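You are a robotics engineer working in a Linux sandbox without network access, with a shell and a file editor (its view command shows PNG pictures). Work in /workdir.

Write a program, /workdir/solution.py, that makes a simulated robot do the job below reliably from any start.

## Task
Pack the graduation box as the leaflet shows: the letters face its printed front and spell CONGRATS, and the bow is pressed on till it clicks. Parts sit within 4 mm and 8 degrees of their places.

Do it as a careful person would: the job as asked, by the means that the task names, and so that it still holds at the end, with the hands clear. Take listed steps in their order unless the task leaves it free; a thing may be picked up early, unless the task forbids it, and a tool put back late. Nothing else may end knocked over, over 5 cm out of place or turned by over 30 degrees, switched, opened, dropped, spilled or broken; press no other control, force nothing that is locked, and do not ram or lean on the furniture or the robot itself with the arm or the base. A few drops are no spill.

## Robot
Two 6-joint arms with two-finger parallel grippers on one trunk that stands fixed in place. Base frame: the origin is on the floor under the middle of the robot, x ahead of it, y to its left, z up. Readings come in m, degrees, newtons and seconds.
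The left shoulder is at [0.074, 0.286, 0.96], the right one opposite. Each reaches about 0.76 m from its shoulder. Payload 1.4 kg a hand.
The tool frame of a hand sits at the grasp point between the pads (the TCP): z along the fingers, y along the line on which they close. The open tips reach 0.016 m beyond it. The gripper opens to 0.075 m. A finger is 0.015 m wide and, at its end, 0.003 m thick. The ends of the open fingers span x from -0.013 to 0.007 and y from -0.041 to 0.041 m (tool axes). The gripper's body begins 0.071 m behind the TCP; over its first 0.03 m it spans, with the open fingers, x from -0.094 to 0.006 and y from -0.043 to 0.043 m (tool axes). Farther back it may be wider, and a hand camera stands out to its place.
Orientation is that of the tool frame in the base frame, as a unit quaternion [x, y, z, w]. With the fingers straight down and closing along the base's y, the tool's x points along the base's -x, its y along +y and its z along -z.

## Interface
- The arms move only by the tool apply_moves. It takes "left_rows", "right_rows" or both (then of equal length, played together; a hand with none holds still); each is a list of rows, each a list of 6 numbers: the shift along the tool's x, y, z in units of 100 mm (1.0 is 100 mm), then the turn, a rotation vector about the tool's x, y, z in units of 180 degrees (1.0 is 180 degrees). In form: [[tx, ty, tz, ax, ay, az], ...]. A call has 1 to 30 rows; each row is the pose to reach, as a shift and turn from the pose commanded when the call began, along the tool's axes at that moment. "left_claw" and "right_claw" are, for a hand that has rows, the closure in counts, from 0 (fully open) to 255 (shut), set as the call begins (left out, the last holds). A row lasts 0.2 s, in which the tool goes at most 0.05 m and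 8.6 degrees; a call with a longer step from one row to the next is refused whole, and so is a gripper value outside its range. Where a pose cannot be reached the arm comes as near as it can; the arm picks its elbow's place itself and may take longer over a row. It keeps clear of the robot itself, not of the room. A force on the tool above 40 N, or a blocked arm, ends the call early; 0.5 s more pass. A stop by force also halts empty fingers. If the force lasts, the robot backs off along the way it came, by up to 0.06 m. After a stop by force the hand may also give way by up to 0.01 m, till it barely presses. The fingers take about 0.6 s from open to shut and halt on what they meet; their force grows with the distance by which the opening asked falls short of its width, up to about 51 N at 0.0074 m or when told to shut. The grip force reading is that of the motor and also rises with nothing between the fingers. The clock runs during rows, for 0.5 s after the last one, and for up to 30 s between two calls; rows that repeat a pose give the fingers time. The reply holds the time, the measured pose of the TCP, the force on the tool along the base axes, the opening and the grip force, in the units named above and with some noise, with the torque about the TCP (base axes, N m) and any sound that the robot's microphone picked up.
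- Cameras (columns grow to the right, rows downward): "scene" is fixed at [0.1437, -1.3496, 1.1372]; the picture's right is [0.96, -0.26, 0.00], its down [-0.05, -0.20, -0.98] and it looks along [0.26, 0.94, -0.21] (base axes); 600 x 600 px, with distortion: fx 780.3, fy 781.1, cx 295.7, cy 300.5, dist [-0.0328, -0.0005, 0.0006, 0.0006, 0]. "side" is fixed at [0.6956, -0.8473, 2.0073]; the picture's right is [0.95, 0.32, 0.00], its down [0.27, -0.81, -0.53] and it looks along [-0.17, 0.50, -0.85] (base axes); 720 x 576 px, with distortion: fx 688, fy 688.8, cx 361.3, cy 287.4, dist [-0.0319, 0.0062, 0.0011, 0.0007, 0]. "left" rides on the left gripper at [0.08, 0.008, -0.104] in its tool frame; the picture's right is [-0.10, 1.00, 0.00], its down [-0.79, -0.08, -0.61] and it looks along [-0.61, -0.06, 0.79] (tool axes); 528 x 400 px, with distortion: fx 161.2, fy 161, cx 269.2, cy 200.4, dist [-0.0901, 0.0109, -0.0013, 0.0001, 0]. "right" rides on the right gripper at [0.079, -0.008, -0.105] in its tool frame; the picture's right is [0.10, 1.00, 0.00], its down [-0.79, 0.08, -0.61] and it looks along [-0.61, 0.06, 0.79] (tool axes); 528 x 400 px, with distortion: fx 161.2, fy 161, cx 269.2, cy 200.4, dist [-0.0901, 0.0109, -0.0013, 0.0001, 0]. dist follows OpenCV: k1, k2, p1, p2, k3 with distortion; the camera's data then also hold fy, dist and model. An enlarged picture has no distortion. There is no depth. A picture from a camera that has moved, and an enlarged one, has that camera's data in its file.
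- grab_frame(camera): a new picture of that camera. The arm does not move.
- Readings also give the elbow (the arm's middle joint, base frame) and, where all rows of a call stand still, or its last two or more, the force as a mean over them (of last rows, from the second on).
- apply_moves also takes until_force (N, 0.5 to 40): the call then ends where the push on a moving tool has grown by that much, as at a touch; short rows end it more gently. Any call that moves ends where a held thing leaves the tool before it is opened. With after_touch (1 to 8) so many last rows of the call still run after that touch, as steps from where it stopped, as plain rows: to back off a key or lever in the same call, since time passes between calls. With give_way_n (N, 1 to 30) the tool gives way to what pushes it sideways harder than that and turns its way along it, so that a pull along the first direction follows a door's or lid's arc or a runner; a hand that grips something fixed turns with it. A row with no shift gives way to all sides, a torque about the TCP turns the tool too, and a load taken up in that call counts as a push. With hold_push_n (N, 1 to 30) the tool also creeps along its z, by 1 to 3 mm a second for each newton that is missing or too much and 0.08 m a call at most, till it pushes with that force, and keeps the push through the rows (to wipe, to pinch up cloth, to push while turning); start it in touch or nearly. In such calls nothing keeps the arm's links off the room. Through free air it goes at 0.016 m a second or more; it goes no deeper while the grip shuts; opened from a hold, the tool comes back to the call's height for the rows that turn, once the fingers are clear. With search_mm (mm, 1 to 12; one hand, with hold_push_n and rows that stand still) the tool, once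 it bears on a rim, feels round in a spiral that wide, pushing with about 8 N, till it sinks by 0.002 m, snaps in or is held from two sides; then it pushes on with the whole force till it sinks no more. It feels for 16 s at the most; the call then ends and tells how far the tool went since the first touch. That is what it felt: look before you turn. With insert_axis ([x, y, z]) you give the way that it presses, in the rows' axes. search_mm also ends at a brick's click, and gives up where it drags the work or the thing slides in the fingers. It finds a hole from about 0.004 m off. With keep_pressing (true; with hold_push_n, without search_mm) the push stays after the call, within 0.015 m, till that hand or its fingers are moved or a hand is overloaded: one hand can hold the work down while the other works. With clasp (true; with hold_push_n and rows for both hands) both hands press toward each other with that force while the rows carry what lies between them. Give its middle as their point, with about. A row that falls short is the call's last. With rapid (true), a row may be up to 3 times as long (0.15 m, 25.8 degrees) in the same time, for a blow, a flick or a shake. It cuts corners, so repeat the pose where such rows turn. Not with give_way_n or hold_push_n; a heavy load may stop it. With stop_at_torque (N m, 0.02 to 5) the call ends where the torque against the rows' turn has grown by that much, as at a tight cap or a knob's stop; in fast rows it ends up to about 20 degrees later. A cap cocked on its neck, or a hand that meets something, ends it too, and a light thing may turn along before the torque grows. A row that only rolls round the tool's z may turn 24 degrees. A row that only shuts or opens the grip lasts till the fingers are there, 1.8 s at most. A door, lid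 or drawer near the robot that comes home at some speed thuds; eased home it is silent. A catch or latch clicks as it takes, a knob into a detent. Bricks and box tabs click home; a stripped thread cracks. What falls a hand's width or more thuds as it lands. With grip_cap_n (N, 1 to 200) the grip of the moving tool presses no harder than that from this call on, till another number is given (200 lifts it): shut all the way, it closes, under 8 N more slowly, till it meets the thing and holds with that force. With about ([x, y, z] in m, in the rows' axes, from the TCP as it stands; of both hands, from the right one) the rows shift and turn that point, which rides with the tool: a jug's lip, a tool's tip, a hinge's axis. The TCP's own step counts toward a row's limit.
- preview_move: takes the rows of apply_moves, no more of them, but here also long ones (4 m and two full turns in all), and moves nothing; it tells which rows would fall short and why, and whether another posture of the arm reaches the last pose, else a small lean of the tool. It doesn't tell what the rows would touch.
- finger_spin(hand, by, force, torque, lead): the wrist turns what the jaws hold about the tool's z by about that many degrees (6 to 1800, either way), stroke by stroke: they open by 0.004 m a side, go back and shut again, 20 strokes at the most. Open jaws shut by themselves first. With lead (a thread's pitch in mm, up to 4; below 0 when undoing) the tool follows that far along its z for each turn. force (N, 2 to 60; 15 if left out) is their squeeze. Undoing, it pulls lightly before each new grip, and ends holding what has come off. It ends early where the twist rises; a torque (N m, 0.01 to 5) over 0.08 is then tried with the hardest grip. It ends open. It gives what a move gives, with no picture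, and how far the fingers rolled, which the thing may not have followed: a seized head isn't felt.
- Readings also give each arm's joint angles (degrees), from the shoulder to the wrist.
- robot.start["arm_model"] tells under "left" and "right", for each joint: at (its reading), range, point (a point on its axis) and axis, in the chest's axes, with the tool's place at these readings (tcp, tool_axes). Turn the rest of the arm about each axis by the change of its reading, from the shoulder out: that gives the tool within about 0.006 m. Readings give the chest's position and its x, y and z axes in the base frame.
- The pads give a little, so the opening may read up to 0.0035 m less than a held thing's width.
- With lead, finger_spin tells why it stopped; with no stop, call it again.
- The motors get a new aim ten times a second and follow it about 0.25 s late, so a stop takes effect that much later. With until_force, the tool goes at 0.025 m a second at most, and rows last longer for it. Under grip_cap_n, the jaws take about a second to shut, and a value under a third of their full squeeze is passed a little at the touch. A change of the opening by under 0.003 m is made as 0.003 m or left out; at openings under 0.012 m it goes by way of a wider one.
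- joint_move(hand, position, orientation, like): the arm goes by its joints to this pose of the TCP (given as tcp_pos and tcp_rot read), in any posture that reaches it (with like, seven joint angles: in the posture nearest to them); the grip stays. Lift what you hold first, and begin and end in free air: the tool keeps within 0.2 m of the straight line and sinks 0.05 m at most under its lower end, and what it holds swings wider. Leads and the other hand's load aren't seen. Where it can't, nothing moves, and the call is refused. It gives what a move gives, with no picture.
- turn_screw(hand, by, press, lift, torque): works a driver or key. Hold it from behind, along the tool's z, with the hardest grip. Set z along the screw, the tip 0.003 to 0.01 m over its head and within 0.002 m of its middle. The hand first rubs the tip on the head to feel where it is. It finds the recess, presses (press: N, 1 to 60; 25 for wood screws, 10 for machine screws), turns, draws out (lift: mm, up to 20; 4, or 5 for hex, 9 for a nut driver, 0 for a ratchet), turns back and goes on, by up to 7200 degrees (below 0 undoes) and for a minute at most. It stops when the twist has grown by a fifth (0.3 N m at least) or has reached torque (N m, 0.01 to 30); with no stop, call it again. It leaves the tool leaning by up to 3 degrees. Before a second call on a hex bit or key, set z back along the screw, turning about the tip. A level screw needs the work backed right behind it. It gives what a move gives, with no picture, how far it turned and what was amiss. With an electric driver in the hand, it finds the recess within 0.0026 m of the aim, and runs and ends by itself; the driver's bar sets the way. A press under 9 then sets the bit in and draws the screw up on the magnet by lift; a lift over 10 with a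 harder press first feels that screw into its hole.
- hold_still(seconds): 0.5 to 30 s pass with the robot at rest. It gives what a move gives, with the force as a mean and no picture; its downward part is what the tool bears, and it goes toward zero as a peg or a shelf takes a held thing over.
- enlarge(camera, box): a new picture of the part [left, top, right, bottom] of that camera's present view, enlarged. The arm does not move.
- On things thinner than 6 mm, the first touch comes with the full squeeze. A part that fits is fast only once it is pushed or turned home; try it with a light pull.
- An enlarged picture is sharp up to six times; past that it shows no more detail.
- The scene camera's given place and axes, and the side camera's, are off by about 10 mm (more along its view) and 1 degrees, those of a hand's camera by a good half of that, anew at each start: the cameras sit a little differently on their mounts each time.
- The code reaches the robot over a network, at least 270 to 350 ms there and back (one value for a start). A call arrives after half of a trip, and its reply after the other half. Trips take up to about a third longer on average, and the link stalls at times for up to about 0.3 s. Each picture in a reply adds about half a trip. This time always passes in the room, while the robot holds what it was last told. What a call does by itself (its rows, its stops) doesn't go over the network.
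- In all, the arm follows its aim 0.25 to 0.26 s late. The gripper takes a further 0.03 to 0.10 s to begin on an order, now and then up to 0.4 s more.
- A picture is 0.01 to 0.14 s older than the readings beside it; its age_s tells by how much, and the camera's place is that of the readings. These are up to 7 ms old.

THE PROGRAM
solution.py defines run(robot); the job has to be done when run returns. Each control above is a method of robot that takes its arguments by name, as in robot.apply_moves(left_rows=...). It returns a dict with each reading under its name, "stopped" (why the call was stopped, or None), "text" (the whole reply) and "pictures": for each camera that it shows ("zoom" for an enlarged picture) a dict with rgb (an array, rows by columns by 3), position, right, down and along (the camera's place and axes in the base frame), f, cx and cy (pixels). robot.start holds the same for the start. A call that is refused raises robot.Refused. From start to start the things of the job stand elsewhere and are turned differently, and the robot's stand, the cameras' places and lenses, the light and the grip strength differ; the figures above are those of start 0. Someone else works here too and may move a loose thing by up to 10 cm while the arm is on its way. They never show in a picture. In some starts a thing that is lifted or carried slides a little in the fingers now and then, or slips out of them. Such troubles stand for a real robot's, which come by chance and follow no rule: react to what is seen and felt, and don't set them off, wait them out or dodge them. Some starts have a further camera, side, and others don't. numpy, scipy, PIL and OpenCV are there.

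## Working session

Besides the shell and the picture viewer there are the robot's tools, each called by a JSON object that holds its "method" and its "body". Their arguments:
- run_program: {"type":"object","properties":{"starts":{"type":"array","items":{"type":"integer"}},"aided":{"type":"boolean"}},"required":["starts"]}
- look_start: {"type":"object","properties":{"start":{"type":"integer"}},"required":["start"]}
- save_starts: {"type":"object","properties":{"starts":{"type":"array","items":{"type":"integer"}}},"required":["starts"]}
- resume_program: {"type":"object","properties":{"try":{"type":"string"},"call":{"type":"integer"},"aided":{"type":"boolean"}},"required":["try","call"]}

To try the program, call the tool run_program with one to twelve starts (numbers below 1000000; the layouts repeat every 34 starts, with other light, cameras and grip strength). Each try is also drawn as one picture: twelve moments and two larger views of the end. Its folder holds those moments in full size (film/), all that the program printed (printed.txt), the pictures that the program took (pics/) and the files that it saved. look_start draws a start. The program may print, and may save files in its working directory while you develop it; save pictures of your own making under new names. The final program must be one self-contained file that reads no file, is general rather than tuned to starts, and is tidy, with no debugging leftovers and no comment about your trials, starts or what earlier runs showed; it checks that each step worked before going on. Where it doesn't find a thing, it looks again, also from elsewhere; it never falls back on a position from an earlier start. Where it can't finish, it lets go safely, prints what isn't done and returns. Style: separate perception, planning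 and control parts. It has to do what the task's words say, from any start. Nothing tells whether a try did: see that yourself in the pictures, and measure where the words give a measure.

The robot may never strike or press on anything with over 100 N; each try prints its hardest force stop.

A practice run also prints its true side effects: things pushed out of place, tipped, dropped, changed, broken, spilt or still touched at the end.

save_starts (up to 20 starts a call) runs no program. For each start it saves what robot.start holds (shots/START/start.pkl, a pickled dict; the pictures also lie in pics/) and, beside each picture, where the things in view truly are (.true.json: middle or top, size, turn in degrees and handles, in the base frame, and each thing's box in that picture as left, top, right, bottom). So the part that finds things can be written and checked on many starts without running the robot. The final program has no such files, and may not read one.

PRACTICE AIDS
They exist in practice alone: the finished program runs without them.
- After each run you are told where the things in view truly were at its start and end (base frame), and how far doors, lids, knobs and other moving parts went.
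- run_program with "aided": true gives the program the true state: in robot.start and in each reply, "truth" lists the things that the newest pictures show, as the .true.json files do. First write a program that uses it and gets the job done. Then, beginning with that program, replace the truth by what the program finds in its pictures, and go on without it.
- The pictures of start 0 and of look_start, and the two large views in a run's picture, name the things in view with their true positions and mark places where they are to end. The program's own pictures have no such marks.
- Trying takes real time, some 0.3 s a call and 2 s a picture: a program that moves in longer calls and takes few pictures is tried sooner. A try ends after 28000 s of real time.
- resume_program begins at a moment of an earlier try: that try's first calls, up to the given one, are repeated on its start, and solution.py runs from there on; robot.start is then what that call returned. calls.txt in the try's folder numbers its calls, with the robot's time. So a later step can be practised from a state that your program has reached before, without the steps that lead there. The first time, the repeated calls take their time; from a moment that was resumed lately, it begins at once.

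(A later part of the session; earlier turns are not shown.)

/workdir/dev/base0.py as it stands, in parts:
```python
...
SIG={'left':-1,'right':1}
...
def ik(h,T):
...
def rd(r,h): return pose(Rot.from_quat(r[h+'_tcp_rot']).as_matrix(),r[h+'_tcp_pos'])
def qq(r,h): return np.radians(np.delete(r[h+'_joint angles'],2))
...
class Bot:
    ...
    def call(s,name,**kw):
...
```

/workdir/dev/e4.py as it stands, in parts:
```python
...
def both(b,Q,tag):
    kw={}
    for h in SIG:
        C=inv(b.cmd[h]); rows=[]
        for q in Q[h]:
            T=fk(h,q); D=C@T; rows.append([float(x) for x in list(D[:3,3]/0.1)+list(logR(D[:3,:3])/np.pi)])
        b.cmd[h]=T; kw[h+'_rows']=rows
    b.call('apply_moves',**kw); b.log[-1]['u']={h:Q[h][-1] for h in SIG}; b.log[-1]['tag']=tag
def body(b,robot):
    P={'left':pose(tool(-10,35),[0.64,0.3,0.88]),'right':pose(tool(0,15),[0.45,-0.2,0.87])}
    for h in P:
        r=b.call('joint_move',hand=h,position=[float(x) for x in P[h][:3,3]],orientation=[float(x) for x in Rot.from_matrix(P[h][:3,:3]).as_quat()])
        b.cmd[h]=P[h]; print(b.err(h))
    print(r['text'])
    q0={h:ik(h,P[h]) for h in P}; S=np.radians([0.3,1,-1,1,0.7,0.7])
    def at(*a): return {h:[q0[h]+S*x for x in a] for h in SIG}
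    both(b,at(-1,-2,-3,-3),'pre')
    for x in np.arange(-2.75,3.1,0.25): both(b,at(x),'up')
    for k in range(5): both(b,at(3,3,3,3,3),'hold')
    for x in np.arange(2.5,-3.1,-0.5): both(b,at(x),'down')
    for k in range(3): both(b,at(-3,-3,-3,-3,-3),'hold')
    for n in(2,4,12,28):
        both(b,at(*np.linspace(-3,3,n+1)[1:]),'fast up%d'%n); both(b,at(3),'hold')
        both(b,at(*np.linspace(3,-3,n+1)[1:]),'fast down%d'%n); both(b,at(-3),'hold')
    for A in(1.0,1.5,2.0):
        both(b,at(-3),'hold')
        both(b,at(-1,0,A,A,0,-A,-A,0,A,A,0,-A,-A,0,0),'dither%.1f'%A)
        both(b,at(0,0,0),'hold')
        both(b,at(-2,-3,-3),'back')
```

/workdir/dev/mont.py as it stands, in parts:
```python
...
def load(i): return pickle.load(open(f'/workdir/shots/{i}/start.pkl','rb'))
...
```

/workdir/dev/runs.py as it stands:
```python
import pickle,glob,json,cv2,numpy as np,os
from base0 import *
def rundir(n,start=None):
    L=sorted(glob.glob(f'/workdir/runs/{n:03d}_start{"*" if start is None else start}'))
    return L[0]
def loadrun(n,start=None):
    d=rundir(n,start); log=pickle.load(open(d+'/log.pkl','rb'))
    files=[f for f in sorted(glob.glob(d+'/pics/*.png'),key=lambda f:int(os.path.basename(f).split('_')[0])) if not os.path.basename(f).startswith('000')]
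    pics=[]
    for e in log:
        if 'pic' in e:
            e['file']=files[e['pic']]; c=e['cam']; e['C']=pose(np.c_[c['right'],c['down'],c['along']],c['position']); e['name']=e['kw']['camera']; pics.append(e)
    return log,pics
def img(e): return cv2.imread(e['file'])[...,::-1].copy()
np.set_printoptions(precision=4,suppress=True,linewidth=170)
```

```bash
cd /workdir/dev; cat > a1.py <<'EOF'
from runs import *
import sys
for st in (12,):
    log,_=loadrun(9,st)
    prev=None
    for k,e in enumerate(log):
        if 'u' not in e: continue
        if e['tag'] not in('up','down','pre'): continue
        s='%-5s'%(e['tag'])
        for h in SIG:
            if prev is not None:
                s+=' |'+' '.join('%4.1f'%x for x in np.degrees(qq(e['rep'],h)-qq(prev['rep'],h)))+' :'+' '.join('%4.1f'%x for x in 1e3*(rd(e['rep'],h)-rd(prev['rep'],h))[:3,3])
                s+=' F'+' '.join('%4.1f'%x for x in e['rep'][h+'_force'])
        prev=e
        print(s)
EOF
python3 a1.py; python3 -c "
import pickle
s=pickle.load(open('/workdir/shots/12/start.pkl','rb'));print(s['text'][:1500])"
```

```text
pre  
up    | 0.0  0.1  0.1 -0.2 -0.1  0.1 : 0.4 -0.3 -0.5 F 1.3  0.5 -0.4 |-0.1 -0.1  0.3 -0.3  0.0  0.0 : 0.1 -0.3 -0.3 F 2.2  0.5 -0.2
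up    | 0.0  0.0  0.0  0.0  0.0  0.0 :-0.1 -0.2 -0.2 F 2.3  0.5  0.2 | 0.0  0.0  0.0  0.0  0.0  0.0 : 0.0  0.0 -0.1 F 1.9  0.8  0.2
up    | 0.0  0.0 -0.1  0.1  0.1  0.0 : 0.1 -0.2 -0.1 F 0.2 -0.3 -0.3 | 0.0  0.0 -0.1  0.0  0.0  0.1 : 0.0  0.2 -0.1 F 1.5  0.5 -1.7
up    | 0.0  0.0  0.1 -0.1  0.0  0.0 :-0.1  0.0  0.0 F 1.0  0.0 -0.1 | 0.0  0.0  0.0  0.0  0.0  0.0 : 0.0  0.0  0.0 F 0.4  0.5 -0.2
up    | 0.1  0.0 -0.1  0.1  0.0  0.0 : 0.2 -0.3 -0.1 F 1.3  0.5 -0.4 | 0.1  0.0  0.0  0.0  0.1  0.0 :-0.1  0.4  0.0 F 0.5  0.7  0.0
up    | 0.0  0.0  0.0  0.0  0.0  0.0 : 0.0  0.0  0.0 F-0.3 -1.4  0.9 | 0.0  0.0  0.0  0.0  0.0  0.0 : 0.0 -0.1  0.0 F 1.2  0.2 -0.6
up    | 0.1  0.1 -0.1  0.0  0.1  0.1 : 0.0 -0.9  0.0 F-0.5  0.3  0.2 | 0.1  0.1  0.0  0.0  0.0  0.0 :-0.4  0.6 -0.4 F-1.6 -0.8 -0.5
up    | 0.0  0.0  0.0  0.0  0.0  0.0 : 0.0 -0.4 -0.1 F-0.9 -0.7  0.4 | 0.0  0.0  0.0  0.0  0.1  0.0 : 0.0  0.2 -0.1 F-2.0 -0.1  0.2
up    | 0.0  0.0  0.0  0.1  0.0  0.0 : 0.0  0.0 -0.1 F-2.6  0.5 -0.6 | 0.0  0.0  0.0  0.0  0.0  0.0 : 0.0  0.0  0.0 F-1.1  0.5 -0.3
up    | 0.1  0.0  0.0  0.0  0.0  0.0 :-0.2 -0.4 -0.1 F-1.9 -0.2  0.3 | 0.0  0.0 -0.5  0.2  0.0  0.1 : 1.9  0.4  2.1 F-1.6 -0.4 -0.2
up    | 0.0  0.1 -0.2  0.1  0.2  0.1 : 0.2  0.1  0.0 F-3.9 -0.5 -0.1 | 0.0  0.0  0.0  0.1  0.0  0.0 :-0.1 -0.3 -0.1 F-1.6 -0.9 -0.2
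up    | 0.0  0.0  0.1 -0.1  0.0  0.1 : 0.0  0.1  0.1 F-2.5  0.4 -0.9 | 0.1  0.0 -0.5  0.3  0.1  0.0 : 1.7  0.6  2.1 F-2.7 -1.1 -0.3
up    | 0.0  0.1 -0.2  0.2  0.5  0.3 : 0.1  1.1 -0.4 F-3.0  0.7  0.2 | 0.0  0.0  0.0  0.0  0.0  0.1 :-0.3 -0.1  0.0 F-0.8  0.3 -0.8
up    | 0.0  0.2 -0.1  0.1  0.3  0.3 :-0.4  0.3 -1.0 F-4.0  0.2 -0.7 | 0.0  0.1 -0.4  0.5  0.4  0.4 : 0.0 -0.2  1.3 F-2.3 -0.5 -1.0
up    | 0.2  0.0  0.0  0.0  0.1  0.1 : 0.0 -1.6 -0.7 F-2.7 -0.5 -0.5 | 0.1  0.0  0.0  0.2  0.1  0.1 :-0.5 -0.4 -0.3 F-2.3 -0.1 -0.3
up    | 0.0  0.4 -0.2  0.1  0.0  0.3 :-0.1 -0.3 -3.2 F-3.9  1.2 -0.1 | 0.0  0.2  0.0  0.0  0.3  0.2 :-0.2 -0.5 -0.9 F-1.8 -1.3 -0.9
up    | 0.0  0.0  0.0  0.0  0.3  0.2 :-0.2  0.5 -0.1 F-3.5 -0.3 -0.6 | 0.0  0.1  0.0  0.0  0.1  0.1 : 0.0 -0.4 -0.5 F-1.2 -1.1 -0.3
up    | 0.1  0.0  0.1  0.0  0.1  0.1 :-0.2 -1.0 -0.1 F-3.0  1.0  0.7 | 0.0  0.7 -0.8  0.7  0.2  0.2 : 0.7 -0.2 -1.4 F-1.7 -0.4 -1.3
up    | 0.1  0.7 -0.8  0.7  0.4  0.2 :-0.3  0.4 -3.5 F-3.3 -0.1  0.0 | 0.0  0.0  0.0  0.3  0.1  0.0 :-1.2 -0.3 -0.2 F-2.7 -0.8 -0.3
up    | 0.0  0.1  0.0  0.1  0.0  0.1 :-0.7 -0.3 -0.5 F-4.3  0.1 -0.8 | 0.1  0.5 -0.6  0.2  0.3  0.3 : 1.3  0.2 -1.0 F-2.5 -1.2  0.0
up    | 0.2 -0.1  0.0  0.1  0.3  0.3 :-0.2 -1.1 -0.3 F-3.0 -0.2  0.2 | 0.1  0.0  0.0  0.2  0.1  0.2 :-0.7  0.0 -0.2 F-2.5 -0.3 -1.0
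up    | 0.1  1.0 -1.0  0.8  0.1  0.3 :-0.2 -0.5 -4.5 F-4.7 -0.8  0.1 | 0.0  0.0  0.0  0.0  0.0  0.1 : 0.0  0.2  0.0 F-1.9 -0.7 -0.4
up    | 0.0  0.3 -0.8  0.6  0.0  0.0 : 0.3 -0.2  0.6 F-5.0 -0.4 -0.6 | 0.2  0.2 -0.2  0.3  0.4  0.4 :-0.4  0.9 -0.1 F-2.5 -0.9 -0.7
up    | 0.0  0.1  0.0  0.1  0.3  0.1 :-0.5  0.7 -0.7 F-4.1  1.0 -0.8 | 0.0  0.9 -0.9  0.6  0.1  0.1 : 1.0  0.4 -2.1 F-1.8 -0.3  0.0
down  | 0.0 -0.1  0.0  0.0  0.0  0.1 : 0.0  0.0  0.0 F-3.2  0.5 -0.6 | 0.0  0.0 -0.1  0.2  0.0  0.0 :-0.6  0.0  0.1 F-2.0  0.0  0.5
down  | 0.0  0.0  0.2 -0.1  0.0 -0.1 :-0.1  0.0  0.2 F-0.7  0.3  0.2 | 0.0 -0.1  0.0  0.0 -0.1  0.0 : 0.1 -0.2  0.2 F-1.0  0.7  0.0
down  |-0.1 -0.1  0.1 -0.1 -0.1  0.0 :-0.1  0.4  0.2 F 0.8  0.7 -0.5 | 0.0  0.0  0.0  0.0  0.0  0.0 : 0.0  0.1  0.1 F-0.4 -0.5  0.1
down  |-0.1 -0.1  0.1  0.0  0.0  0.0 : 0.0  0.7  0.0 F 2.0  0.9  0.1 |-0.1  0.0  0.1  0.0 -0.1 -0.1 : 0.2 -0.9  0.1 F 2.2  0.7 -0.3
down  |-0.1  0.0  0.6 -0.1 -0.1 -0.2 :-2.2  1.1 -3.0 F 2.4  0.2  0.0 |-0.1  0.0  0.7 -0.3  0.0  0.0 :-2.5 -0.9 -2.7 F 2.7  0.9  0.3
down  | 0.0 -0.1  0.3 -0.1 -0.3 -0.5 :-0.9 -0.2 -1.2 F 2.6 -0.5  0.3 |-0.1 -0.1  0.5 -0.5 -0.1 -0.1 :-0.7 -0.4 -2.0 F 1.8  1.0  0.7
down  | 0.0 -0.1  1.0 -0.6 -0.3  0.0 :-1.4 -0.6 -3.7 F 4.9 -0.2  0.5 | 0.0 -0.3  0.6 -0.7 -0.5 -0.4 :-0.5  0.6 -0.6 F 1.8  0.5 -0.2
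down  | 0.0 -0.1  0.7 -0.7 -0.1 -0.2 :-0.3 -0.1 -1.8 F 4.2  0.2  0.2 | 0.0 -0.2  0.0 -0.3 -0.1 -0.2 : 1.1  0.5  1.2 F 2.0  1.0 -0.6
down  |-0.3 -0.3  0.0 -0.3 -0.8 -0.6 : 1.6  0.7  3.4 F 3.6 -0.5  0.7 |-0.1 -0.5  0.5 -0.3 -0.4 -0.3 :-0.1  0.2  1.9 F 2.3  0.8  0.5
down  |-0.1 -0.3  0.1 -0.2 -0.2 -0.4 : 0.8  1.3  2.5 F 4.5 -1.1  0.6 |-0.1 -0.4  0.4 -0.5 -0.5 -0.4 : 0.4  0.1  0.6 F 3.0  1.0 -0.1
down  |-0.2 -0.4  0.1 -0.2 -0.2 -0.4 : 1.1  1.5  4.0 F 5.1 -0.6  0.5 |-0.2 -0.9  1.0 -0.8 -0.3 -0.5 :-0.9 -0.7  1.8 F 2.8  1.4 -0.2
down  |-0.2 -0.6  0.8 -0.7 -0.3 -0.3 : 0.0  0.8  1.7 F 4.1  0.6  1.2 | 0.0 -0.2  0.1 -0.3 -0.1 -0.1 : 1.3  0.6  1.1 F 1.9  0.9 -0.2
clock: 0.0
left_tcp_pos: [0.2695, -0.0462, 0.9556]
left_tcp_rot: [0.009, 1.0, -0.006, 0.009]
left_force: [-0.2, 0.4, 0.5]
left_moment: [0.0, 0.01, -0.04]
left_finger_gap: 0.075
left_gripper_force: 0.1
left_joint angles: [54.0, 35.5, 0.0, 63.3, 80.0, 90.3, 52.9]
left_elbow: [0.1621, 0.16, 1.1752]
right_tcp_pos: [0.2581, -0.2978, 0.9808]
right_tcp_rot: [-0.009, 1.0, 0.007, 0.006]
right_force: [0.9, -0.3, 0.2]
right_moment: [-0.02, -0.02, 0.0]
right_finger_gap: 0.075
right_gripper_force: 0.1
right_joint angles: [0.2, -7.2, 0.0, 111.0, 75.5, 89.2, -0.8]
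right_elbow: [0.047, -0.3, 1.2219]
chest position: [-0.0001, -0.0001, 0.96]
chest axes: [[1.0, 0.0, 0.0], [0.0, 1.0, 0.0], [0.0, 0.0, 1.0]]
```

```bash
cd /workdir; python3 - <<'EOF'
s=open('dev/e4.py').read()
s=s[:s.index("    q0={h:ik")]+'''    q={h:ik(h,P[h]) for h in P}
    def at(j,*a): return {h:[q[h]+np.eye(6)[j]*np.radians(x) for x in a] for h in SIG}
    for j,d in((1,1.6),(2,1.1),(3,1.2),(4,0.8),(0,0.3)):
        both(b,at(j,0,0,0),'centre%d'%j)
        both(b,at(j,d/2,d,d+1,d+1),'pre%d'%j)
        for k in range(16): both(b,at(j,d+1+(k+1)*0.12,d+1+(k+1)*0.12),'ramp%d'%j)
        for h in SIG: q[h][j]=ik(h,rd(b.last,h))[j]
        both(b,at(j,0,0,0),'centre%d'%j)
        if j in(1,2,3):
          for sg in(1,-1):
            for A in(1.0,1.2,1.4,1.6,1.8,2.0,2.3):
                both(b,at(j,sg*A*d,0,0),'pulse%d %.1f'%(j,sg*A*d))
                for h in SIG: q[h][j]=ik(h,rd(b.last,h))[j]
                both(b,at(j,0),'centre')
'''
open('dev/e5.py','w').write(s)
EOF
cat dev/base0.py dev/e5.py > solution.py
```

```text
(no output)
```

{"method": "run_program", "body": {"starts": [12], "aided": true}}

```text
start 12: the program ran to its end; ended at 228 s after 181 calls; force stops 0; side effects: none; picture: runs/010_start12/film.png
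truly, at the start (base frame, m): graduation gift box middle [0.423, -0.09, 0.752], turned -93.0 degrees; card insert middle [0.598, -0.406, 0.757], turned -8.0 degrees; chocolate bite cake middle [0.313, 0.147, 0.76], turned -104.0 degrees; lemon bite cake middle [0.283, 0.466, 0.76], turned 104.0 degrees; red velvet bite cake middle [0.226, -0.186, 0.76], turned 102.0 degrees; lemon bite cake middle [0.288, 0.065, 0.76], turned 174.0 degrees; lemon bite cake middle [0.242, 0.283, 0.76], turned 19.0 degrees; red velvet bite cake middle [0.276, 0.354, 0.76], turned -10.0 degrees; lemon bite cake middle [0.559, -0.056, 0.76], turned 84.0 degrees; chocolate bite cake middle [0.386, 0.393, 0.76], turned 8.0 degrees; red letter pick middle [0.266, -0.42, 0.772], turned -118.0 degrees; orange letter pick middle [0.289, -0.491, 0.772], turned -118.0 degrees; yellow letter pick middle [0.314, -0.329, 0.772], turned -118.0 degrees; green letter pick middle [0.338, -0.4, 0.772], turned -118.0 degrees; teal letter pick middle [0.242, -0.466, 0.772], turned -118.0 degrees; blue letter pick middle [0.362, -0.354, 0.772], turned -118.0 degrees
truly, at the end (base frame, m): graduation gift box middle [0.423, -0.09, 0.752], turned -93.0 degrees; card insert middle [0.598, -0.406, 0.757], turned -8.0 degrees; chocolate bite cake middle [0.313, 0.147, 0.76], turned -104.0 degrees; lemon bite cake middle [0.283, 0.466, 0.76], turned 104.0 degrees; red velvet bite cake middle [0.226, -0.186, 0.76], turned 102.0 degrees; lemon bite cake middle [0.288, 0.065, 0.76], turned 174.0 degrees; lemon bite cake middle [0.242, 0.283, 0.76], turned 19.0 degrees; red velvet bite cake middle [0.276, 0.354, 0.76], turned -10.0 degrees; lemon bite cake middle [0.559, -0.056, 0.76], turned 84.0 degrees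; chocolate bite cake middle [0.386, 0.393, 0.76], turned 8.0 degrees; red letter pick middle [0.266, -0.42, 0.772], turned -118.0 degrees; orange letter pick middle [0.289, -0.491, 0.772], turned -118.0 degrees; yellow letter pick middle [0.314, -0.329, 0.772], turned -118.0 degrees; green letter pick middle [0.338, -0.4, 0.772], turned -118.0 degrees; teal letter pick middle [0.242, -0.466, 0.772], turned -118.0 degrees; blue letter pick middle [0.362, -0.354, 0.772], turned -118.0 degrees
(array([-14.4,  17.2,   0.3]), array([-0.14,  2.72,  4.71]))
(array([-16.8,  -2. ,  -1.5]), array([-0.01,  3.29,  1.85]))
clock: 3.0
left_tcp_pos: [0.6297, 0.3022, 0.8821]
left_tcp_rot: [0.075, 0.955, -0.024, 0.286]
left_force: [-3.9, -0.3, -0.7]
left_moment: [0.01, 0.03, 0.04]
left_finger_gap: 0.075
left_gripper_force: 0.1
left_joint angles: [-1.3, 50.6, 0.0, 57.7, 38.7, 84.2, -8.5]
left_elbow: [0.2839, 0.3051, 1.127]
right_tcp_pos: [0.4332, -0.202, 0.8685]
right_tcp_rot: [-0.016, 0.995, 0.002, 0.102]
right_force: [-2.3, -0.3, 0.6]
right_moment: [0.01, 0.02, 0.05]
right_finger_gap: 0.075
right_gripper_force: 0.0
right_joint angles: [14.4, 27.4, 0.0, 95.2, 45.9, 92.5, 12.3]
right_elbow: [0.197, -0.265, 1.1939]
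chest position: [-0.0001, -0.0001, 0.96]
chest axes: [[1.0, 0.0001, 0.0], [-0.0001, 1.0, 0.0], [0.0, 0.0, 1.0]]
```

```bash
cd /workdir/dev; cat > a1.py <<'EOF'
from runs import *
import sys
for st in (12,):
    log,_=loadrun(10,st)
    prev=None
    for k,e in enumerate(log):
        if 'u' not in e: continue
        if e['tag']=='centre': prev=e; continue
        s='%-11s'%(e['tag'])
        j=int([c for c in e['tag'] if c.isdigit()][0])
        for h in SIG:
            if prev is not None:
                s+=' |'+' '.join('%4.1f'%x for x in np.degrees(qq(e['rep'],h)-qq(prev['rep'],h))[:5])+' :'+' '.join('%4.1f'%x for x in 1e3*(rd(e['rep'],h)-rd(prev['rep'],h))[:3,3])
                s+=' lag %.1f'%np.degrees(e['u'][h]-qq(e['rep'],h))[j]
        prev=e
        print(s.replace(' 0.0','   .').replace('-0.0','   .'))
EOF
python3 a1.py
```

```text
centre1    
pre1        | 0.1  2.3 -0.2 -0.3    . :-1.1 -0.2 -20.1 lag 1.8 |-0.1  1.9    . -0.2    . :-2.6 -1.1 -12.4 lag 1.3
ramp1       |   .    .    . -0.1    . : 0.4 -0.1  0.1 lag 1.9 |   .    .    . -0.2    . : 0.9  0.1    . lag 1.5
ramp1       |   .    .    .    .    . :   . -0.4    . lag 2.0 | 0.1  0.4    .    .    . :-0.9  0.7 -2.6 lag 1.2
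ramp1       |   .  0.1    . -0.1    . : 0.4  0.4 -0.4 lag 2.1 |   .    .    .    .    . :   .    .    . lag 1.3
ramp1       |   .  0.8 -0.2    .    . :-1.5 -0.2 -6.8 lag 1.4 |   .    .    .    .    . :   . -0.1    . lag 1.4
ramp1       |   .    .    .    .    . :   .  0.2    . lag 1.5 | 0.1    .    . -0.1    . : 0.2  0.5 -0.1 lag 1.5
ramp1       |   . -0.1  0.2    .    . :-0.1 -0.3    . lag 1.7 |-0.1  0.3    .    .    . :-0.4 -0.3 -2.2 lag 1.4
ramp1       |   .  0.4 -0.2    .    . :-0.2  0.2 -2.9 lag 1.4 |   .    .    .    .    . : 0.1 -0.1    . lag 1.5
ramp1       |   .    .  0.1    .    . :-0.1  0.2    . lag 1.6 | 0.1  0.4 -0.1    .    . : 0.1  0.4 -1.3 lag 1.2
ramp1       |   .  0.3 -0.2  0.1    . : 0.1  0.1 -1.8 lag 1.4 |-0.1    .    .    .    . :   . -0.3 -0.3 lag 1.3
ramp1       |   . -0.1    .    .    . :   . -0.5    . lag 1.6 |   .    .    .    .    . :   . -0.1    . lag 1.4
ramp1       |   .    .  0.1 -0.1    . :-0.1  0.4 -0.1 lag 1.7 |   .  0.1    .    .    . :-0.1 -0.1 -0.8 lag 1.5
ramp1       |   .    .    .    .    . :   . -0.4    . lag 1.8 |-0.1  0.1    .    .    . :-0.2 -0.4 -0.4 lag 1.5
ramp1       |   .  0.2    . -0.2    . : 0.6  0.5 -1.1 lag 1.8 |   .    .    .    .    . :   . -0.1    . lag 1.6
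ramp1       |   .  0.7 -0.6  0.1    . : 0.7 -0.8 -4.0 lag 1.2 |   .  0.5    .    .    . :-0.9 -0.3 -3.6 lag 1.2
ramp1       |   . -0.1  0.1    .    . : 0.1  0.7  0.2 lag 1.4 |   .    .    .    .    . :   .  0.3    . lag 1.3
ramp1       |   .    .  0.1 -0.1    . :-0.1 -0.3    . lag 1.5 | 0.1    .    .    .    . :-0.1    .  0.3 lag 1.5
centre1     |   .    . -0.1    .    . : 0.2    .  0.5 lag   . |   .    . -0.1    .    . : 0.1  0.1  0.4 lag   .
pulse1 1.6  |-0.1 -0.1  0.1    .    . :-0.1  0.8    . lag 0.1 |-0.1    .    .    .    . : 0.1 -0.4  0.1 lag   .
pulse1 1.9  | 0.1 -0.1  0.1    .    . :-0.1 -0.5    . lag   . |   .    . -0.5    .    . : 3.0  0.9  1.8 lag -0.1
pulse1 2.2  |-0.1 -0.1    .    .    . :-0.1  0.2  0.3 lag    . |   .    .    .    .    . :-0.1  0.4    . lag    .
pulse1 2.6  |   .  0.1 -1.0    .    . : 4.1  0.3  4.6 lag -0.2 | 0.1  0.1    .    .    . :-0.4  0.3 -0.8 lag -0.1
pulse1 2.9  |   .  0.6    .    .    . :-1.1 -0.8 -5.1 lag -0.5 |-0.1  0.3 -0.1    .    . :-0.5 -0.9 -2.1 lag -0.3
pulse1 3.2  |-0.1 -0.2  1.0 -0.5    . :-2.3 -0.4 -3.6 lag 0.2 | 0.1  0.2    .    .    . :-0.3  1.0 -1.2 lag -0.2
pulse1 3.7  |   .    .    .    .    . : 0.1  0.6    . lag -0.1 |   .  1.2 -0.2    .    . :-1.9 -0.8 -7.6 lag -1.2
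pulse1 -1.6 |   .    .    .    .    . : 0.1  0.2 -0.1 lag    . |   .    .    .    .    . :   .    .    . lag    .
pulse1 -1.9 |   .  0.1 -0.1    .    . : 0.3    .  0.3 lag -0.1 |   .    .    .    .    . :   .  0.2    . lag    .
pulse1 -2.2 | 0.1 -0.1  0.1    .    . :-0.1 -0.8  0.3 lag 0.1 |   .    .    .    .    . :   .    .    . lag    .
pulse1 -2.6 |-0.1    . -0.1    .    . : 0.1  0.3 -0.1 lag   . |   .    .    .    .    . :   .  0.2    . lag    .
pulse1 -2.9 |-0.1    .    .    .    . :-0.1  1.5  0.3 lag 0.1 | 0.1    .    .    .    . :-0.1  0.7    . lag    .
pulse1 -3.2 |   .    .    .    .    . :   . -0.1  0.1 lag   . | 0.1 -0.9  0.2    .    . : 0.6  0.4  4.5 lag 0.9
pulse1 -3.7 |   .    .    .    .    . : 0.2  0.4  0.4 lag 0.1 |-0.1 -0.9    . -0.2  0.1 : 2.7 -0.3  6.1 lag 0.9
centre2     |   .    .    .    .    . :   .    .    . lag -0.3 |   .    .    .    .    . :   .    .    . lag -0.4
pre2        |   . -0.2  0.4 -0.1    . :-1.0 -0.6 -0.7 lag 1.4 | 0.1    .  1.2    .    . :-7.3 -1.7 -5.0 lag 0.5
ramp2       |-0.1    .  0.4    .    . :-2.0  0.5 -2.4 lag 1.1 |   .    .  0.1    .    . :-0.4  0.1 -0.2 lag 0.5
ramp2       | 0.1  0.1 -0.1  0.1 -0.1 :   . -0.5 -0.1 lag 1.3 | 0.1    .  0.3    .    . :-2.0 -0.1 -1.5 lag 0.3
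ramp2       |   .    .    .    .    . :   .    .    . lag 1.4 |   .    .  0.1    .    . :-0.2  0.2 -0.1 lag 0.3
ramp2       |   . -0.1  0.2 -0.1    . :-0.6 -0.3 -0.5 lag 1.3 |   .    .  0.2    .    . :-1.3 -0.6 -0.8 lag 0.2
ramp2       |   .    .    .    .  0.1 : 0.1 -0.2 -0.1 lag 1.5 |   .  0.1    . -0.1    . :   .    . -0.1 lag 0.4
ramp2       | 0.1    .  0.5    .    . :-2.3 -0.3 -2.7 lag 1.1 |-0.1 -0.1  0.3    .    . :-1.7 -0.6 -1.1 lag 0.2
ramp2       |   .    .    .    .    . :-0.1  0.3 -0.1 lag 1.2 |   .  0.1    .    .    . :   .  0.2 -0.1 lag 0.3
ramp2       |-0.1    .  0.5    . -0.1 :-2.0    . -2.1 lag 0.8 | 0.1 -0.1    .    .    . :-0.1  0.3  0.1 lag 0.4
ramp2       |   .    .    .    .    . :   .    .    . lag 0.9 |-0.1  0.1    .    .    . : 0.1 -0.8 -0.1 lag 0.5
ramp2       |   . -0.1  0.2    .    . :-0.9  0.1 -1.1 lag 0.9 |   .    .    .    .    . :   .  0.2    . lag 0.7
ramp2       | 0.1    .    . -0.1    . :   . -0.3    . lag 1.0 |   . -0.1  0.2    .    . :-1.2 -0.4 -0.8 lag 0.6
ramp2       |   .  0.1 -0.1  0.1    . : 0.2 -0.4 -0.2 lag 1.2 |   .    .  0.3    .    . :-1.4 -0.1 -1.1 lag 0.4
ramp2       |   .    .    .    .    . :-0.1  0.2    . lag 1.3 |   .    .    .    .    . :   .    .    . lag 0.5
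ramp2       |   .    .  0.1    .    . :   . -0.2    . lag 1.3 | 0.1  0.1    .    .    . :-0.1  0.4    . lag 0.6
ramp2       |   .    .    .    .    . :-0.1 -0.1    . lag 1.5 |   . -0.1  0.1    .    . :-0.5 -0.5 -0.3 lag 0.7
ramp2       |   .    . -0.1    .  0.1 : 0.1 -0.3 -0.1 lag 1.7 |-0.1  0.1  0.3    .    . :-2.2 -0.6 -1.3 lag 0.5
centre2     |   .  0.1 -0.2  0.1    . : 0.5    .  0.2 lag 0.2 |   .    .    .    .    . : 0.1    .    . lag    .
pulse2 1.1  | 0.1    . -0.1    .    . : 0.1 -0.1  0.1 lag 0.3 | 0.2    .    .    .    . :   .  0.6    . lag    .
pulse2 1.3  |-0.1    .    .    .    . : 0.5  0.3  0.5 lag 0.1 |   .    .  0.2    .    . :-1.2 -0.1 -0.6 lag -0.3
pulse2 1.5  |   .    . -0.1    . -0.1 :   .  0.4    . lag 0.2 |-0.1    .    .    .    . :-0.2 -0.3 -0.3 lag    .
pulse2 1.8  |   . -0.1  0.2 -0.1    . :-0.2 -0.1  0.1 lag    . |-0.1    .  0.4    .    . :-2.2 -1.2 -1.4 lag -0.5
pulse2 2.0  |   .    . -0.1    .    . : 0.2 -1.1 -0.1 lag 0.1 | 0.2    .  0.8    .    . :-4.8  0.3 -3.0 lag -0.8
pulse2 2.2  |   .  0.1  0.2  0.1  0.1 :-0.8    . -1.6 lag   . |   . -0.1  1.3 -0.1    . :-7.3 -2.5 -4.5 lag -1.3
pulse2 2.5  |   . -0.1  0.1    . -0.1 :-0.4  0.4  0.3 lag -0.2 |-0.2    .  1.3    .    . :-7.5 -3.1 -4.3 lag -1.2
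pulse2 -1.1 |   .  0.1    .  0.1    . :   .    . -0.1 lag 0.3 | 0.1    .    .    .    . :   .  0.2 -0.1 lag 0.1
pulse2 -1.3 |   .    . -0.2    .    . : 1.4 -0.1  1.7 lag 0.4 |   .    .    .    .    . :   . -0.1    . lag    .
pulse2 -1.5 | 0.1 -0.1 -0.2 -0.1    . : 1.4 -0.3  1.7 lag 0.2 |-0.1    .    .    .    . : 0.1 -0.6    . lag    .
pulse2 -1.8 |   . -0.1 -0.2 -0.1    . : 1.1    .  1.5 lag 0.3 |   .    .    .    .    . :   .  0.1  0.1 lag   .
pulse2 -2.0 |   .    .    . -0.1    . : 0.2  0.5  0.2 lag    . |   .    .    .    .    . : 0.2    .    . lag   .
pulse2 -2.2 |   .  0.1 -1.5  0.1    . : 7.0 -0.1  8.5 lag 1.4 |   .    . -0.5    .    . : 2.9  0.9  1.6 lag 0.4
pulse2 -2.5 |   . -0.1 -0.6    .  0.1 : 2.8  0.3  3.7 lag 0.9 | 0.1    .    .    .    . : 0.1  0.2  0.1 lag 0.1
centre3     |   .    .    .    .    . :   .  0.1    . lag -0.5 |   .    .    .    .    . :   .    .    . lag -0.5
pre3        |   .  0.1 -0.1  0.6    . :-1.9 -0.6 -0.5 lag 1.1 |   .    .    .  0.6    . :-2.4 -0.9  0.2 lag 1.1
ramp3       | 0.1 -0.1  0.1 -0.1    . :-0.3 -0.6    . lag 1.3 |   .    .    .    .    . :   . -0.2    . lag 1.3
ramp3       |-0.1  0.1 -0.6  0.9    . :-1.2  0.4  0.9 lag 0.5 |   . -0.1    .    .    . : 0.1  0.1  0.1 lag 1.4
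ramp3       | 0.1    .  0.1  0.1    . :-0.5 -0.4 -0.2 lag 0.5 |   .  0.1    .  0.7    . :-3.2 -0.5  0.2 lag 0.8
ramp3       |   . -0.1  0.1 -0.1    . :-0.4    .  0.1 lag 0.7 |   .    .    .    .    . :   .    .    . lag 0.9
ramp3       |   .    .    .    .    . :   .  0.2    . lag 0.9 |   .    .    .    .    . :-0.1    .  0.1 lag 1.0
ramp3       |   .    .    .    .    . :   . -0.2    . lag 1.0 |   .    .    .    .    . :   .    .    . lag 1.2
ramp3       |   .  0.1 -0.1  0.4    . :-0.9 -0.2 -0.5 lag 0.7 |   . -0.1    .    .    . : 0.1 -0.1    . lag 1.3
ramp3       |   . -0.1  0.1 -0.1    . :-0.2 -0.1    . lag 0.9 | 0.1  0.1    .  0.2  0.1 :-1.0  0.1  0.2 lag 1.2
ramp3       |   .    .    .    .    . :   .    .    . lag 1.0 |   .    .    .    .    . :-0.1  0.2  0.1 lag 1.3
ramp3       |-0.1  0.1 -0.1  0.2    . :-0.3  0.8 -0.4 lag 1.0 |-0.2    .    .  0.7 -0.1 :-2.2 -1.3  0.2 lag 0.7
ramp3       | 0.1 -0.1  0.1  0.1    . :-0.5 -0.3 -0.1 lag 1.0 | 0.1    .    . -0.1    . :   .  0.3    . lag 1.0
ramp3       |   .    .    .    .    . :   .    .    . lag 1.1 |   .    .    .  0.1    . :-0.3    .    . lag 1.0
ramp3       |   .    .    .  0.1    . :-0.5  0.1 -0.2 lag 1.1 |   .    .    .    .    . :   .    .    . lag 1.1
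ramp3       |   .    .    .  0.1    . :   .    .    . lag 1.1 |   .    .    . -0.1    . : 0.3 -0.2    . lag 1.3
ramp3       |   .    .    . -0.1    . :-0.1  0.1    . lag 1.4 |   .    .    .  0.5    . :-1.9 -0.2  0.4 lag 0.9
ramp3       |   .  0.1 -0.3  1.3    . :-4.3 -0.9 -1.2 lag 0.2 | 0.1    .    .  0.3    . :-1.2 -0.2 -0.1 lag 0.8
centre3     |   .    .  0.1    .    . :   .  0.3    . lag 0.2 |-0.1    .    . -0.2    . : 0.8  0.2    . lag 0.2
pulse3 1.2  |   .    .    .  0.3    . :-1.1 -0.5 -0.3 lag -0.1 | 0.1    .    .    .  0.1 :-0.1  0.3    . lag 0.2
pulse3 1.4  | 0.1    .  0.1  0.1    . :-0.5 -0.1 -0.2 lag -0.1 |-0.2    .    .    . -0.1 : 0.2 -0.7 -0.1 lag   .
pulse3 1.7  |-0.1    .    .  0.3    . :-1.3  0.4 -0.4 lag -0.3 | 0.1    .    .    .    . :-0.2  0.3  0.1 lag    .
pulse3 1.9  |-0.1    . -0.2  0.7    . :-1.9    . -0.6 lag -0.6 |-0.1    .    .  0.2    . :-0.7 -0.5    . lag -0.2
pulse3 2.2  |   .  0.1 -0.1  0.4    . :-1.3  0.1 -0.2 lag -0.4 |   .    .    .  0.4  0.1 :-1.7 -0.6  0.5 lag -0.4
pulse3 2.4  |-0.1    .    .  0.5    . :-1.6  0.4 -0.8 lag -0.4 | 0.1    .    .  0.1    . :-0.5  0.2  0.1 lag -0.1
pulse3 2.8  |-0.1    .    .  0.3    . :-1.0    .    . lag -0.1 | 0.1    .    .  0.4    . :-1.8  0.1  0.3 lag -0.4
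pulse3 -1.2 |   .  0.1 -0.2  0.1    . : 0.1 -0.2    . lag -0.2 |-0.1    .    .    .    . :-0.1 -0.4    . lag 0.1
pulse3 -1.4 | 0.1    .    .    .    . : 0.1 -0.4    . lag -0.2 |   .    .    . -0.1    . :   .  0.3 -0.1 lag   .
pulse3 -1.7 |   .  0.1 -0.2    .    . : 0.6  0.7  0.4 lag -0.2 | 0.1    .    .  0.1    . :-0.1  0.1  0.2 lag -0.1
pulse3 -1.9 | 0.1 -0.1  0.1    .    . :-0.2 -0.6 -0.1 lag 0.1 |-0.1    .    . -0.1    . : 0.2 -0.3 -0.1 lag 0.1
pulse3 -2.2 |   .    .  0.1 -0.1    . :-0.1    .    . lag 0.1 |-0.1    .    .    .    . : 0.2 -0.5 -0.1 lag 0.1
pulse3 -2.4 |-0.1    .    .    .    . : 0.1  0.1    . lag 0.1 |   .    .    . -0.2    . : 0.8  0.1 -0.1 lag 0.2
pulse3 -2.8 | 0.1  0.1 -0.2 -0.1    . : 0.9 -0.2  0.4 lag 0.3 |   .    .    . -0.3    . : 1.0  0.7 -0.2 lag 0.3
centre4     |   .    .    .    .    . :   .    .    . lag -0.5 |   .    .    .    .    . :   .    .    . lag 0.7
pre4        |-0.1  0.1 -0.1  0.1  0.3 : 0.1  2.0 -0.1 lag 1.0 |   .    .    .  0.1  1.6 : 1.0 -4.6  0.3 lag 0.9
ramp4       |   .    . -0.1    .  0.2 :   .  0.5    . lag 1.0 |   .    .    .    .    . :   . -0.1    . lag 1.0
ramp4       |   .    .  0.1    .  0.2 :-0.1  0.2  0.1 lag 0.9 |   .    .    .    .    . : 0.1 -0.2    . lag 1.1
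ramp4       |-0.1    .    .    .    . :   .  0.5    . lag 1.0 |-0.1    .    .    .    . :   . -0.2    . lag 1.3
ramp4       |   .    . -0.1    .  0.2 : 0.1  0.5 -0.1 lag 0.9 | 0.2    .    .    .  0.7 : 0.1 -0.8 -0.1 lag 0.7
ramp4       |   .    .    .    .    . :   .    .    . lag 1.0 |   .    .    .    .  0.1 : 0.1 -0.1    . lag 0.7
ramp4       |   .    .    .    .  0.2 :   .  0.4 -0.1 lag 1.0 |   .    .    .    .    . :   .    .    . lag 0.8
ramp4       | 0.1    .    .    .  0.1 :   .  0.2 -0.1 lag 1.0 |   .    .    . -0.1    . : 0.3 -0.4    . lag 0.9
ramp4       |   .    .    .    .    . :   .    .    . lag 1.1 |-0.1    .    .    .    . :-0.1 -0.1    . lag 1.1
ramp4       |   .    .    .    .  0.2 :   .  0.4    . lag 1.0 |   .    .    .  0.1    . :   . -0.2    . lag 1.2
ramp4       |   .    .    .    .    . :   .    .    . lag 1.1 | 0.1    .    .    .  0.7 : 0.8 -1.4    . lag 0.6
ramp4       |   .    .  0.1    .  0.6 :   .  1.2  0.2 lag 0.7 |   .    .    .    .    . :   . -0.1    . lag 0.7
ramp4       |   .    .    .    .  0.1 :   .  0.1    . lag 0.7 |   .    .    .    .    . :   . -0.2    . lag 0.8
ramp4       |   .    .    .    .    . :-0.4  0.7 -0.3 lag 0.8 |-0.1    .    .    .    . :-0.1 -0.4 -0.1 lag 1.0
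ramp4       |   . -0.1  0.1 -0.1  0.1 :-0.1    .    . lag 0.8 |   .    .    .    .    . :-0.1    .    . lag 1.1
ramp4       |   .  0.1 -0.1  0.1  0.1 : 0.1  0.3 -0.1 lag 0.8 |   .    .    .    .    . : 0.1 -0.2    . lag 1.2
ramp4       |   .    .    .    .  0.2 : 0.2  0.5    . lag 0.8 | 0.1    .    .    .  0.7 : 0.3 -0.8  0.4 lag 0.6
centre4     | 0.1    .    .    . -0.1 : 0.1 -0.5    . lag 0.2 |   .    .    . -0.1    . : 0.1  0.1    . lag    .
centre0     |   .    .    .    .    . :   .    .    . lag    . |   .    .    .    .    . :   .    .    . lag -0.2
pre0        | 1.2 -0.1  0.1 -0.1    . :   . -12.1  0.1 lag 0.1 | 0.6    .    .  0.1 -0.1 :-1.2  3.3 -0.2 lag 0.5
ramp0       |   .  0.1 -0.1  0.1    . : 0.1 -0.1    . lag 0.2 | 0.1    .    .    .    . : 0.2  0.9    . lag 0.5
ramp0       | 0.1    . -0.1    .    . :   . -0.8    . lag 0.2 | 0.4    . -0.1    .    . :-0.3  1.8  0.2 lag 0.2
ramp0       | 0.1    .    .    .    . : 0.2 -1.3  0.1 lag 0.2 |   .    .    .    .    . :-0.1  0.5    . lag 0.4
ramp0       | 0.1    . -0.1  0.1    . :-0.1 -1.2  0.1 lag 0.2 | 0.5    .    .    .  0.1 :-0.8  2.3  0.1 lag    .
ramp0       | 0.2    .    . -0.1    . :   . -2.1 -0.3 lag 0.2 | 0.1    .    .    .    . :   .  0.8    . lag   .
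ramp0       | 0.1  0.1    .  0.1    . :-0.2 -0.8  0.1 lag 0.2 |   .    .    . -0.1 -0.1 : 0.2  0.4 -0.1 lag 0.1
ramp0       | 0.1    .    .    .    . : 0.1 -0.8 -0.1 lag 0.2 |   .    .    .    .    . :   . -0.1    . lag 0.2
ramp0       | 0.1    . -0.1    .    . : 0.2 -0.9 -0.2 lag 0.2 |   .    .    .  0.1    . :-0.1  0.1  0.1 lag 0.4
ramp0       | 0.1    .  0.1    .    . :-0.1 -1.1  0.4 lag 0.2 | 0.2    .    .    .    . :-0.5  1.2    . lag 0.3
ramp0       | 0.1    .    .    .    . :-0.1 -1.3 -0.1 lag 0.3 | 0.1    .    .  0.1    . :-0.9  0.4  0.1 lag 0.3
ramp0       | 0.1    .    .    .    . :   . -0.8  0.1 lag 0.3 | 0.2    .    . -0.1    . : 0.1  1.0 -0.2 lag 0.2
ramp0       | 0.2    .    .    .    . :-0.1 -1.1    . lag 0.2 |   .    .    .    .    . : 0.1  0.1    . lag 0.3
ramp0       | 0.1    .    .    .    . :-0.1 -1.4 -0.1 lag 0.2 | 0.2    .    .    .    . :-0.2  0.8    . lag 0.3
ramp0       | 0.2    .    .    .    . :-0.1 -2.5    . lag 0.1 | 0.4    .    .  0.1    . :-0.4  2.5  0.1 lag    .
ramp0       | 0.2    .    .    .    . : 0.1 -1.2  0.1 lag 0.1 |   .    .    . -0.1    . : 0.1  0.1    . lag 0.1
ramp0       |   .    . -0.1    .    . :   .    .    . lag 0.2 | 0.2    .    .  0.1    . :-1.0  0.9 -0.1 lag   .
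centre0     |-0.1    .    .    .    . :   .  0.1    . lag 0.1 |   .    .    .    .    . : 0.1    .    . lag    .
```

```bash
cd /workdir; python3 - <<'EOF'
s=open('dev/e4.py').read()
s=s[:s.index("    q0={h:ik")]+'''    b.call('hold_still',seconds=1)
    q={h:ik(h,rd(b.last,h)) for h in P}
    def at(d): return {h:[q[h]+np.radians(d)] for h in SIG}
    def probe(d,tag):
        both(b,at(np.array(d,float)),tag); u=b.log[-1]['u']
        b.call('hold_still',seconds=1.5); b.log[-1]['u']=u; b.log[-1]['tag']='m '+tag
    for k in range(3): probe([0]*6,'zero')
    for j in(1,2,3):
        for x in list(np.arange(0.05,0.51,0.05))+list(np.arange(0.4,-0.51,-0.1))+[0]: probe(np.eye(6)[j]*x,'j%d %.2f'%(j,x))
    print(b.last['text'])
    r=robot.preview_move(left_rows=[[0.01,0,0,0,0,0]]); print(r)
'''
open('dev/e6.py','w').write(s)
EOF
cat dev/base0.py dev/e6.py > solution.py
```

```text
(no output)
```

{"method": "run_program", "body": {"starts": [12], "aided": true}}

```text
start 12: the program ran to its end; ended at 226 s after 136 calls; force stops 0; side effects: none; picture: runs/011_start12/film.png
truly, at the start (base frame, m): graduation gift box middle [0.423, -0.09, 0.752], turned -93.0 degrees; card insert middle [0.598, -0.406, 0.757], turned -8.0 degrees; chocolate bite cake middle [0.313, 0.147, 0.76], turned -104.0 degrees; lemon bite cake middle [0.283, 0.466, 0.76], turned 104.0 degrees; red velvet bite cake middle [0.226, -0.186, 0.76], turned 102.0 degrees; lemon bite cake middle [0.288, 0.065, 0.76], turned 174.0 degrees; lemon bite cake middle [0.242, 0.283, 0.76], turned 19.0 degrees; red velvet bite cake middle [0.276, 0.354, 0.76], turned -10.0 degrees; lemon bite cake middle [0.559, -0.056, 0.76], turned 84.0 degrees; chocolate bite cake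 middle [0.386, 0.393, 0.76], turned 8.0 degrees; red letter pick middle [0.266, -0.42, 0.772], turned -118.0 degrees; orange letter pick middle [0.289, -0.491, 0.772], turned -118.0 degrees; yellow letter pick middle [0.314, -0.329, 0.772], turned -118.0 degrees; green letter pick middle [0.338, -0.4, 0.772], turned -118.0 degrees; teal letter pick middle [0.242, -0.466, 0.772], turned -118.0 degrees; blue letter pick middle [0.362, -0.354, 0.772], turned -118.0 degrees
truly, at the end (base frame, m): graduation gift box middle [0.423, -0.09, 0.752], turned -93.0 degrees; card insert middle [0.598, -0.406, 0.757], turned -8.0 degrees; chocolate bite cake middle [0.313, 0.147, 0.76], turned -104.0 degrees; lemon bite cake middle [0.283, 0.466, 0.76], turned 104.0 degrees; red velvet bite cake middle [0.226, -0.186, 0.76], turned 102.0 degrees; lemon bite cake middle [0.288, 0.065, 0.76], turned 174.0 degrees; lemon bite cake middle [0.242, 0.283, 0.76], turned 19.0 degrees; red velvet bite cake middle [0.276, 0.354, 0.76], turned -10.0 degrees; lemon bite cake middle [0.559, -0.056, 0.76], turned 84.0 degrees; chocolate bite cake middle [0.386, 0.393, 0.76], turned 8.0 degrees; red letter pick middle [0.266, -0.42, 0.772], turned -118.0 degrees; orange letter pick middle [0.289, -0.491, 0.772], turned -118.0 degrees; yellow letter pick middle [0.314, -0.329, 0.772], turned -118.0 degrees; green letter pick middle [0.338, -0.4, 0.772], turned -118.0 degrees; teal letter pick middle [0.242, -0.466, 0.772], turned -118.0 degrees; blue letter pick middle [0.362, -0.354, 0.772], turned -118.0 degrees
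 1.0]]
{'stopped': None, 'text': 'every row is in reach', 'every row is in reach': '', 'truth': [{'name': 'graduation gift box', 'centre': [0.423, -0.09, 0.752], 'size': [0.278, 0.159, 0.024], 'yaw': -93.0, 'tilt': 0, 'foot_top_z': [0.74, 0.764]}, {'name': 'card insert', 'centre': [0.598, -0.406, 0.757], 'size': [0.258, 0.139, 0.034], 'yaw': -8.0, 'tilt': 0, 'foot_top_z': [0.74, 0.774]}, {'name': 'chocolate bite cake', 'centre': [0.313, 0.147, 0.76], 'size': [0.045, 0.045, 0.039], 'yaw': -104.0, 'tilt': 0, 'foot_top_z': [0.74, 0.779]}, {'name': 'lemon bite cake', 'centre': [0.283, 0.466, 0.76], 'size': [0.045, 0.045, 0.039], 'yaw': 104.0, 'tilt': 0, 'foot_top_z': [0.74, 0.779]}, {'name': 'red velvet bite cake', 'centre': [0.226, -0.186, 0.76], 'size': [0.045, 0.045, 0.039], 'yaw': 102.0, 'tilt': 0, 'foot_top_z': [0.74, 0.779]}, {'name': 'lemon bite cake', 'centre': [0.288, 0.065, 0.76], 'size': [0.045, 0.045, 0.039], 'yaw': 174.0, 'tilt': 0, 'foot_top_z': [0.74, 0.779]}, {'name': 'lemon bite cake', 'centre': [0.242, 0.283, 0.76], 'size': [0.045, 0.045, 0.039], 'yaw': 19.0, 'tilt': 0, 'foot_top_z': [0.74, 0.779]}, {'name': 'red velvet bite cake', 'centre': [0.276, 0.354, 0.76], 'size': [0.045, 0.045, 0.039], 'yaw': -10.0, 'tilt': 0, 'foot_top_z': [0.74, 0.779]}, {'name': 'lemon bite cake', 'centre': [0.559, -0.056, 0.76], 'size': [0.045, 0.045, 0.039], 'yaw': 84.0, 'tilt': 0, 'foot_top_z': [0.74, 0.779]}, {'name': 'chocolate bite cake', 'centre': [0.386, 0.393, 0.76], 'size': [0.045, 0.045, 0.039], 'yaw': 8.0, 'tilt': 0, 'foot_top_z': [0.74, 0.779]}, {'name': 'red letter pick', 'centre': [0.266, -0.42, 0.772], 'size': [0.029, 0.008, 0.053], 'yaw': -118.0, 'tilt': 0, 'foot_top_z': [0.745, 0.798]}, {'name': 'orange letter pick', 'centre': [0.289, -0.491, 0.772], 'size': [0.029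, 0.008, 0.053], 'yaw': -118.0, 'tilt': 0, 'foot_top_z': [0.745, 0.798]}, {'name': 'yellow letter pick', 'centre': [0.314, -0.329, 0.772], 'size': [0.029, 0.008, 0.053], 'yaw': -118.0, 'tilt': 0, 'foot_top_z': [0.745, 0.798]}, {'name': 'green letter pick', 'centre': [0.338, -0.4, 0.772], 'size': [0.029, 0.008, 0.053], 'yaw': -118.0, 'tilt': 0, 'foot_top_z': [0.745, 0.798]}, {'name': 'teal letter pick', 'centre': [0.242, -0.466, 0.772], 'size': [0.029, 0.008, 0.053], 'yaw': -118.0, 'tilt': 0, 'foot_top_z': [0.745, 0.798]}, {'name': 'blue letter pick', 'centre': [0.362, -0.354, 0.772], 'size': [0.029, 0.008, 0.053], 'yaw': -118.0, 'tilt': 0, 'foot_top_z': [0.745, 0.798]}], 'pictures': {}}
```

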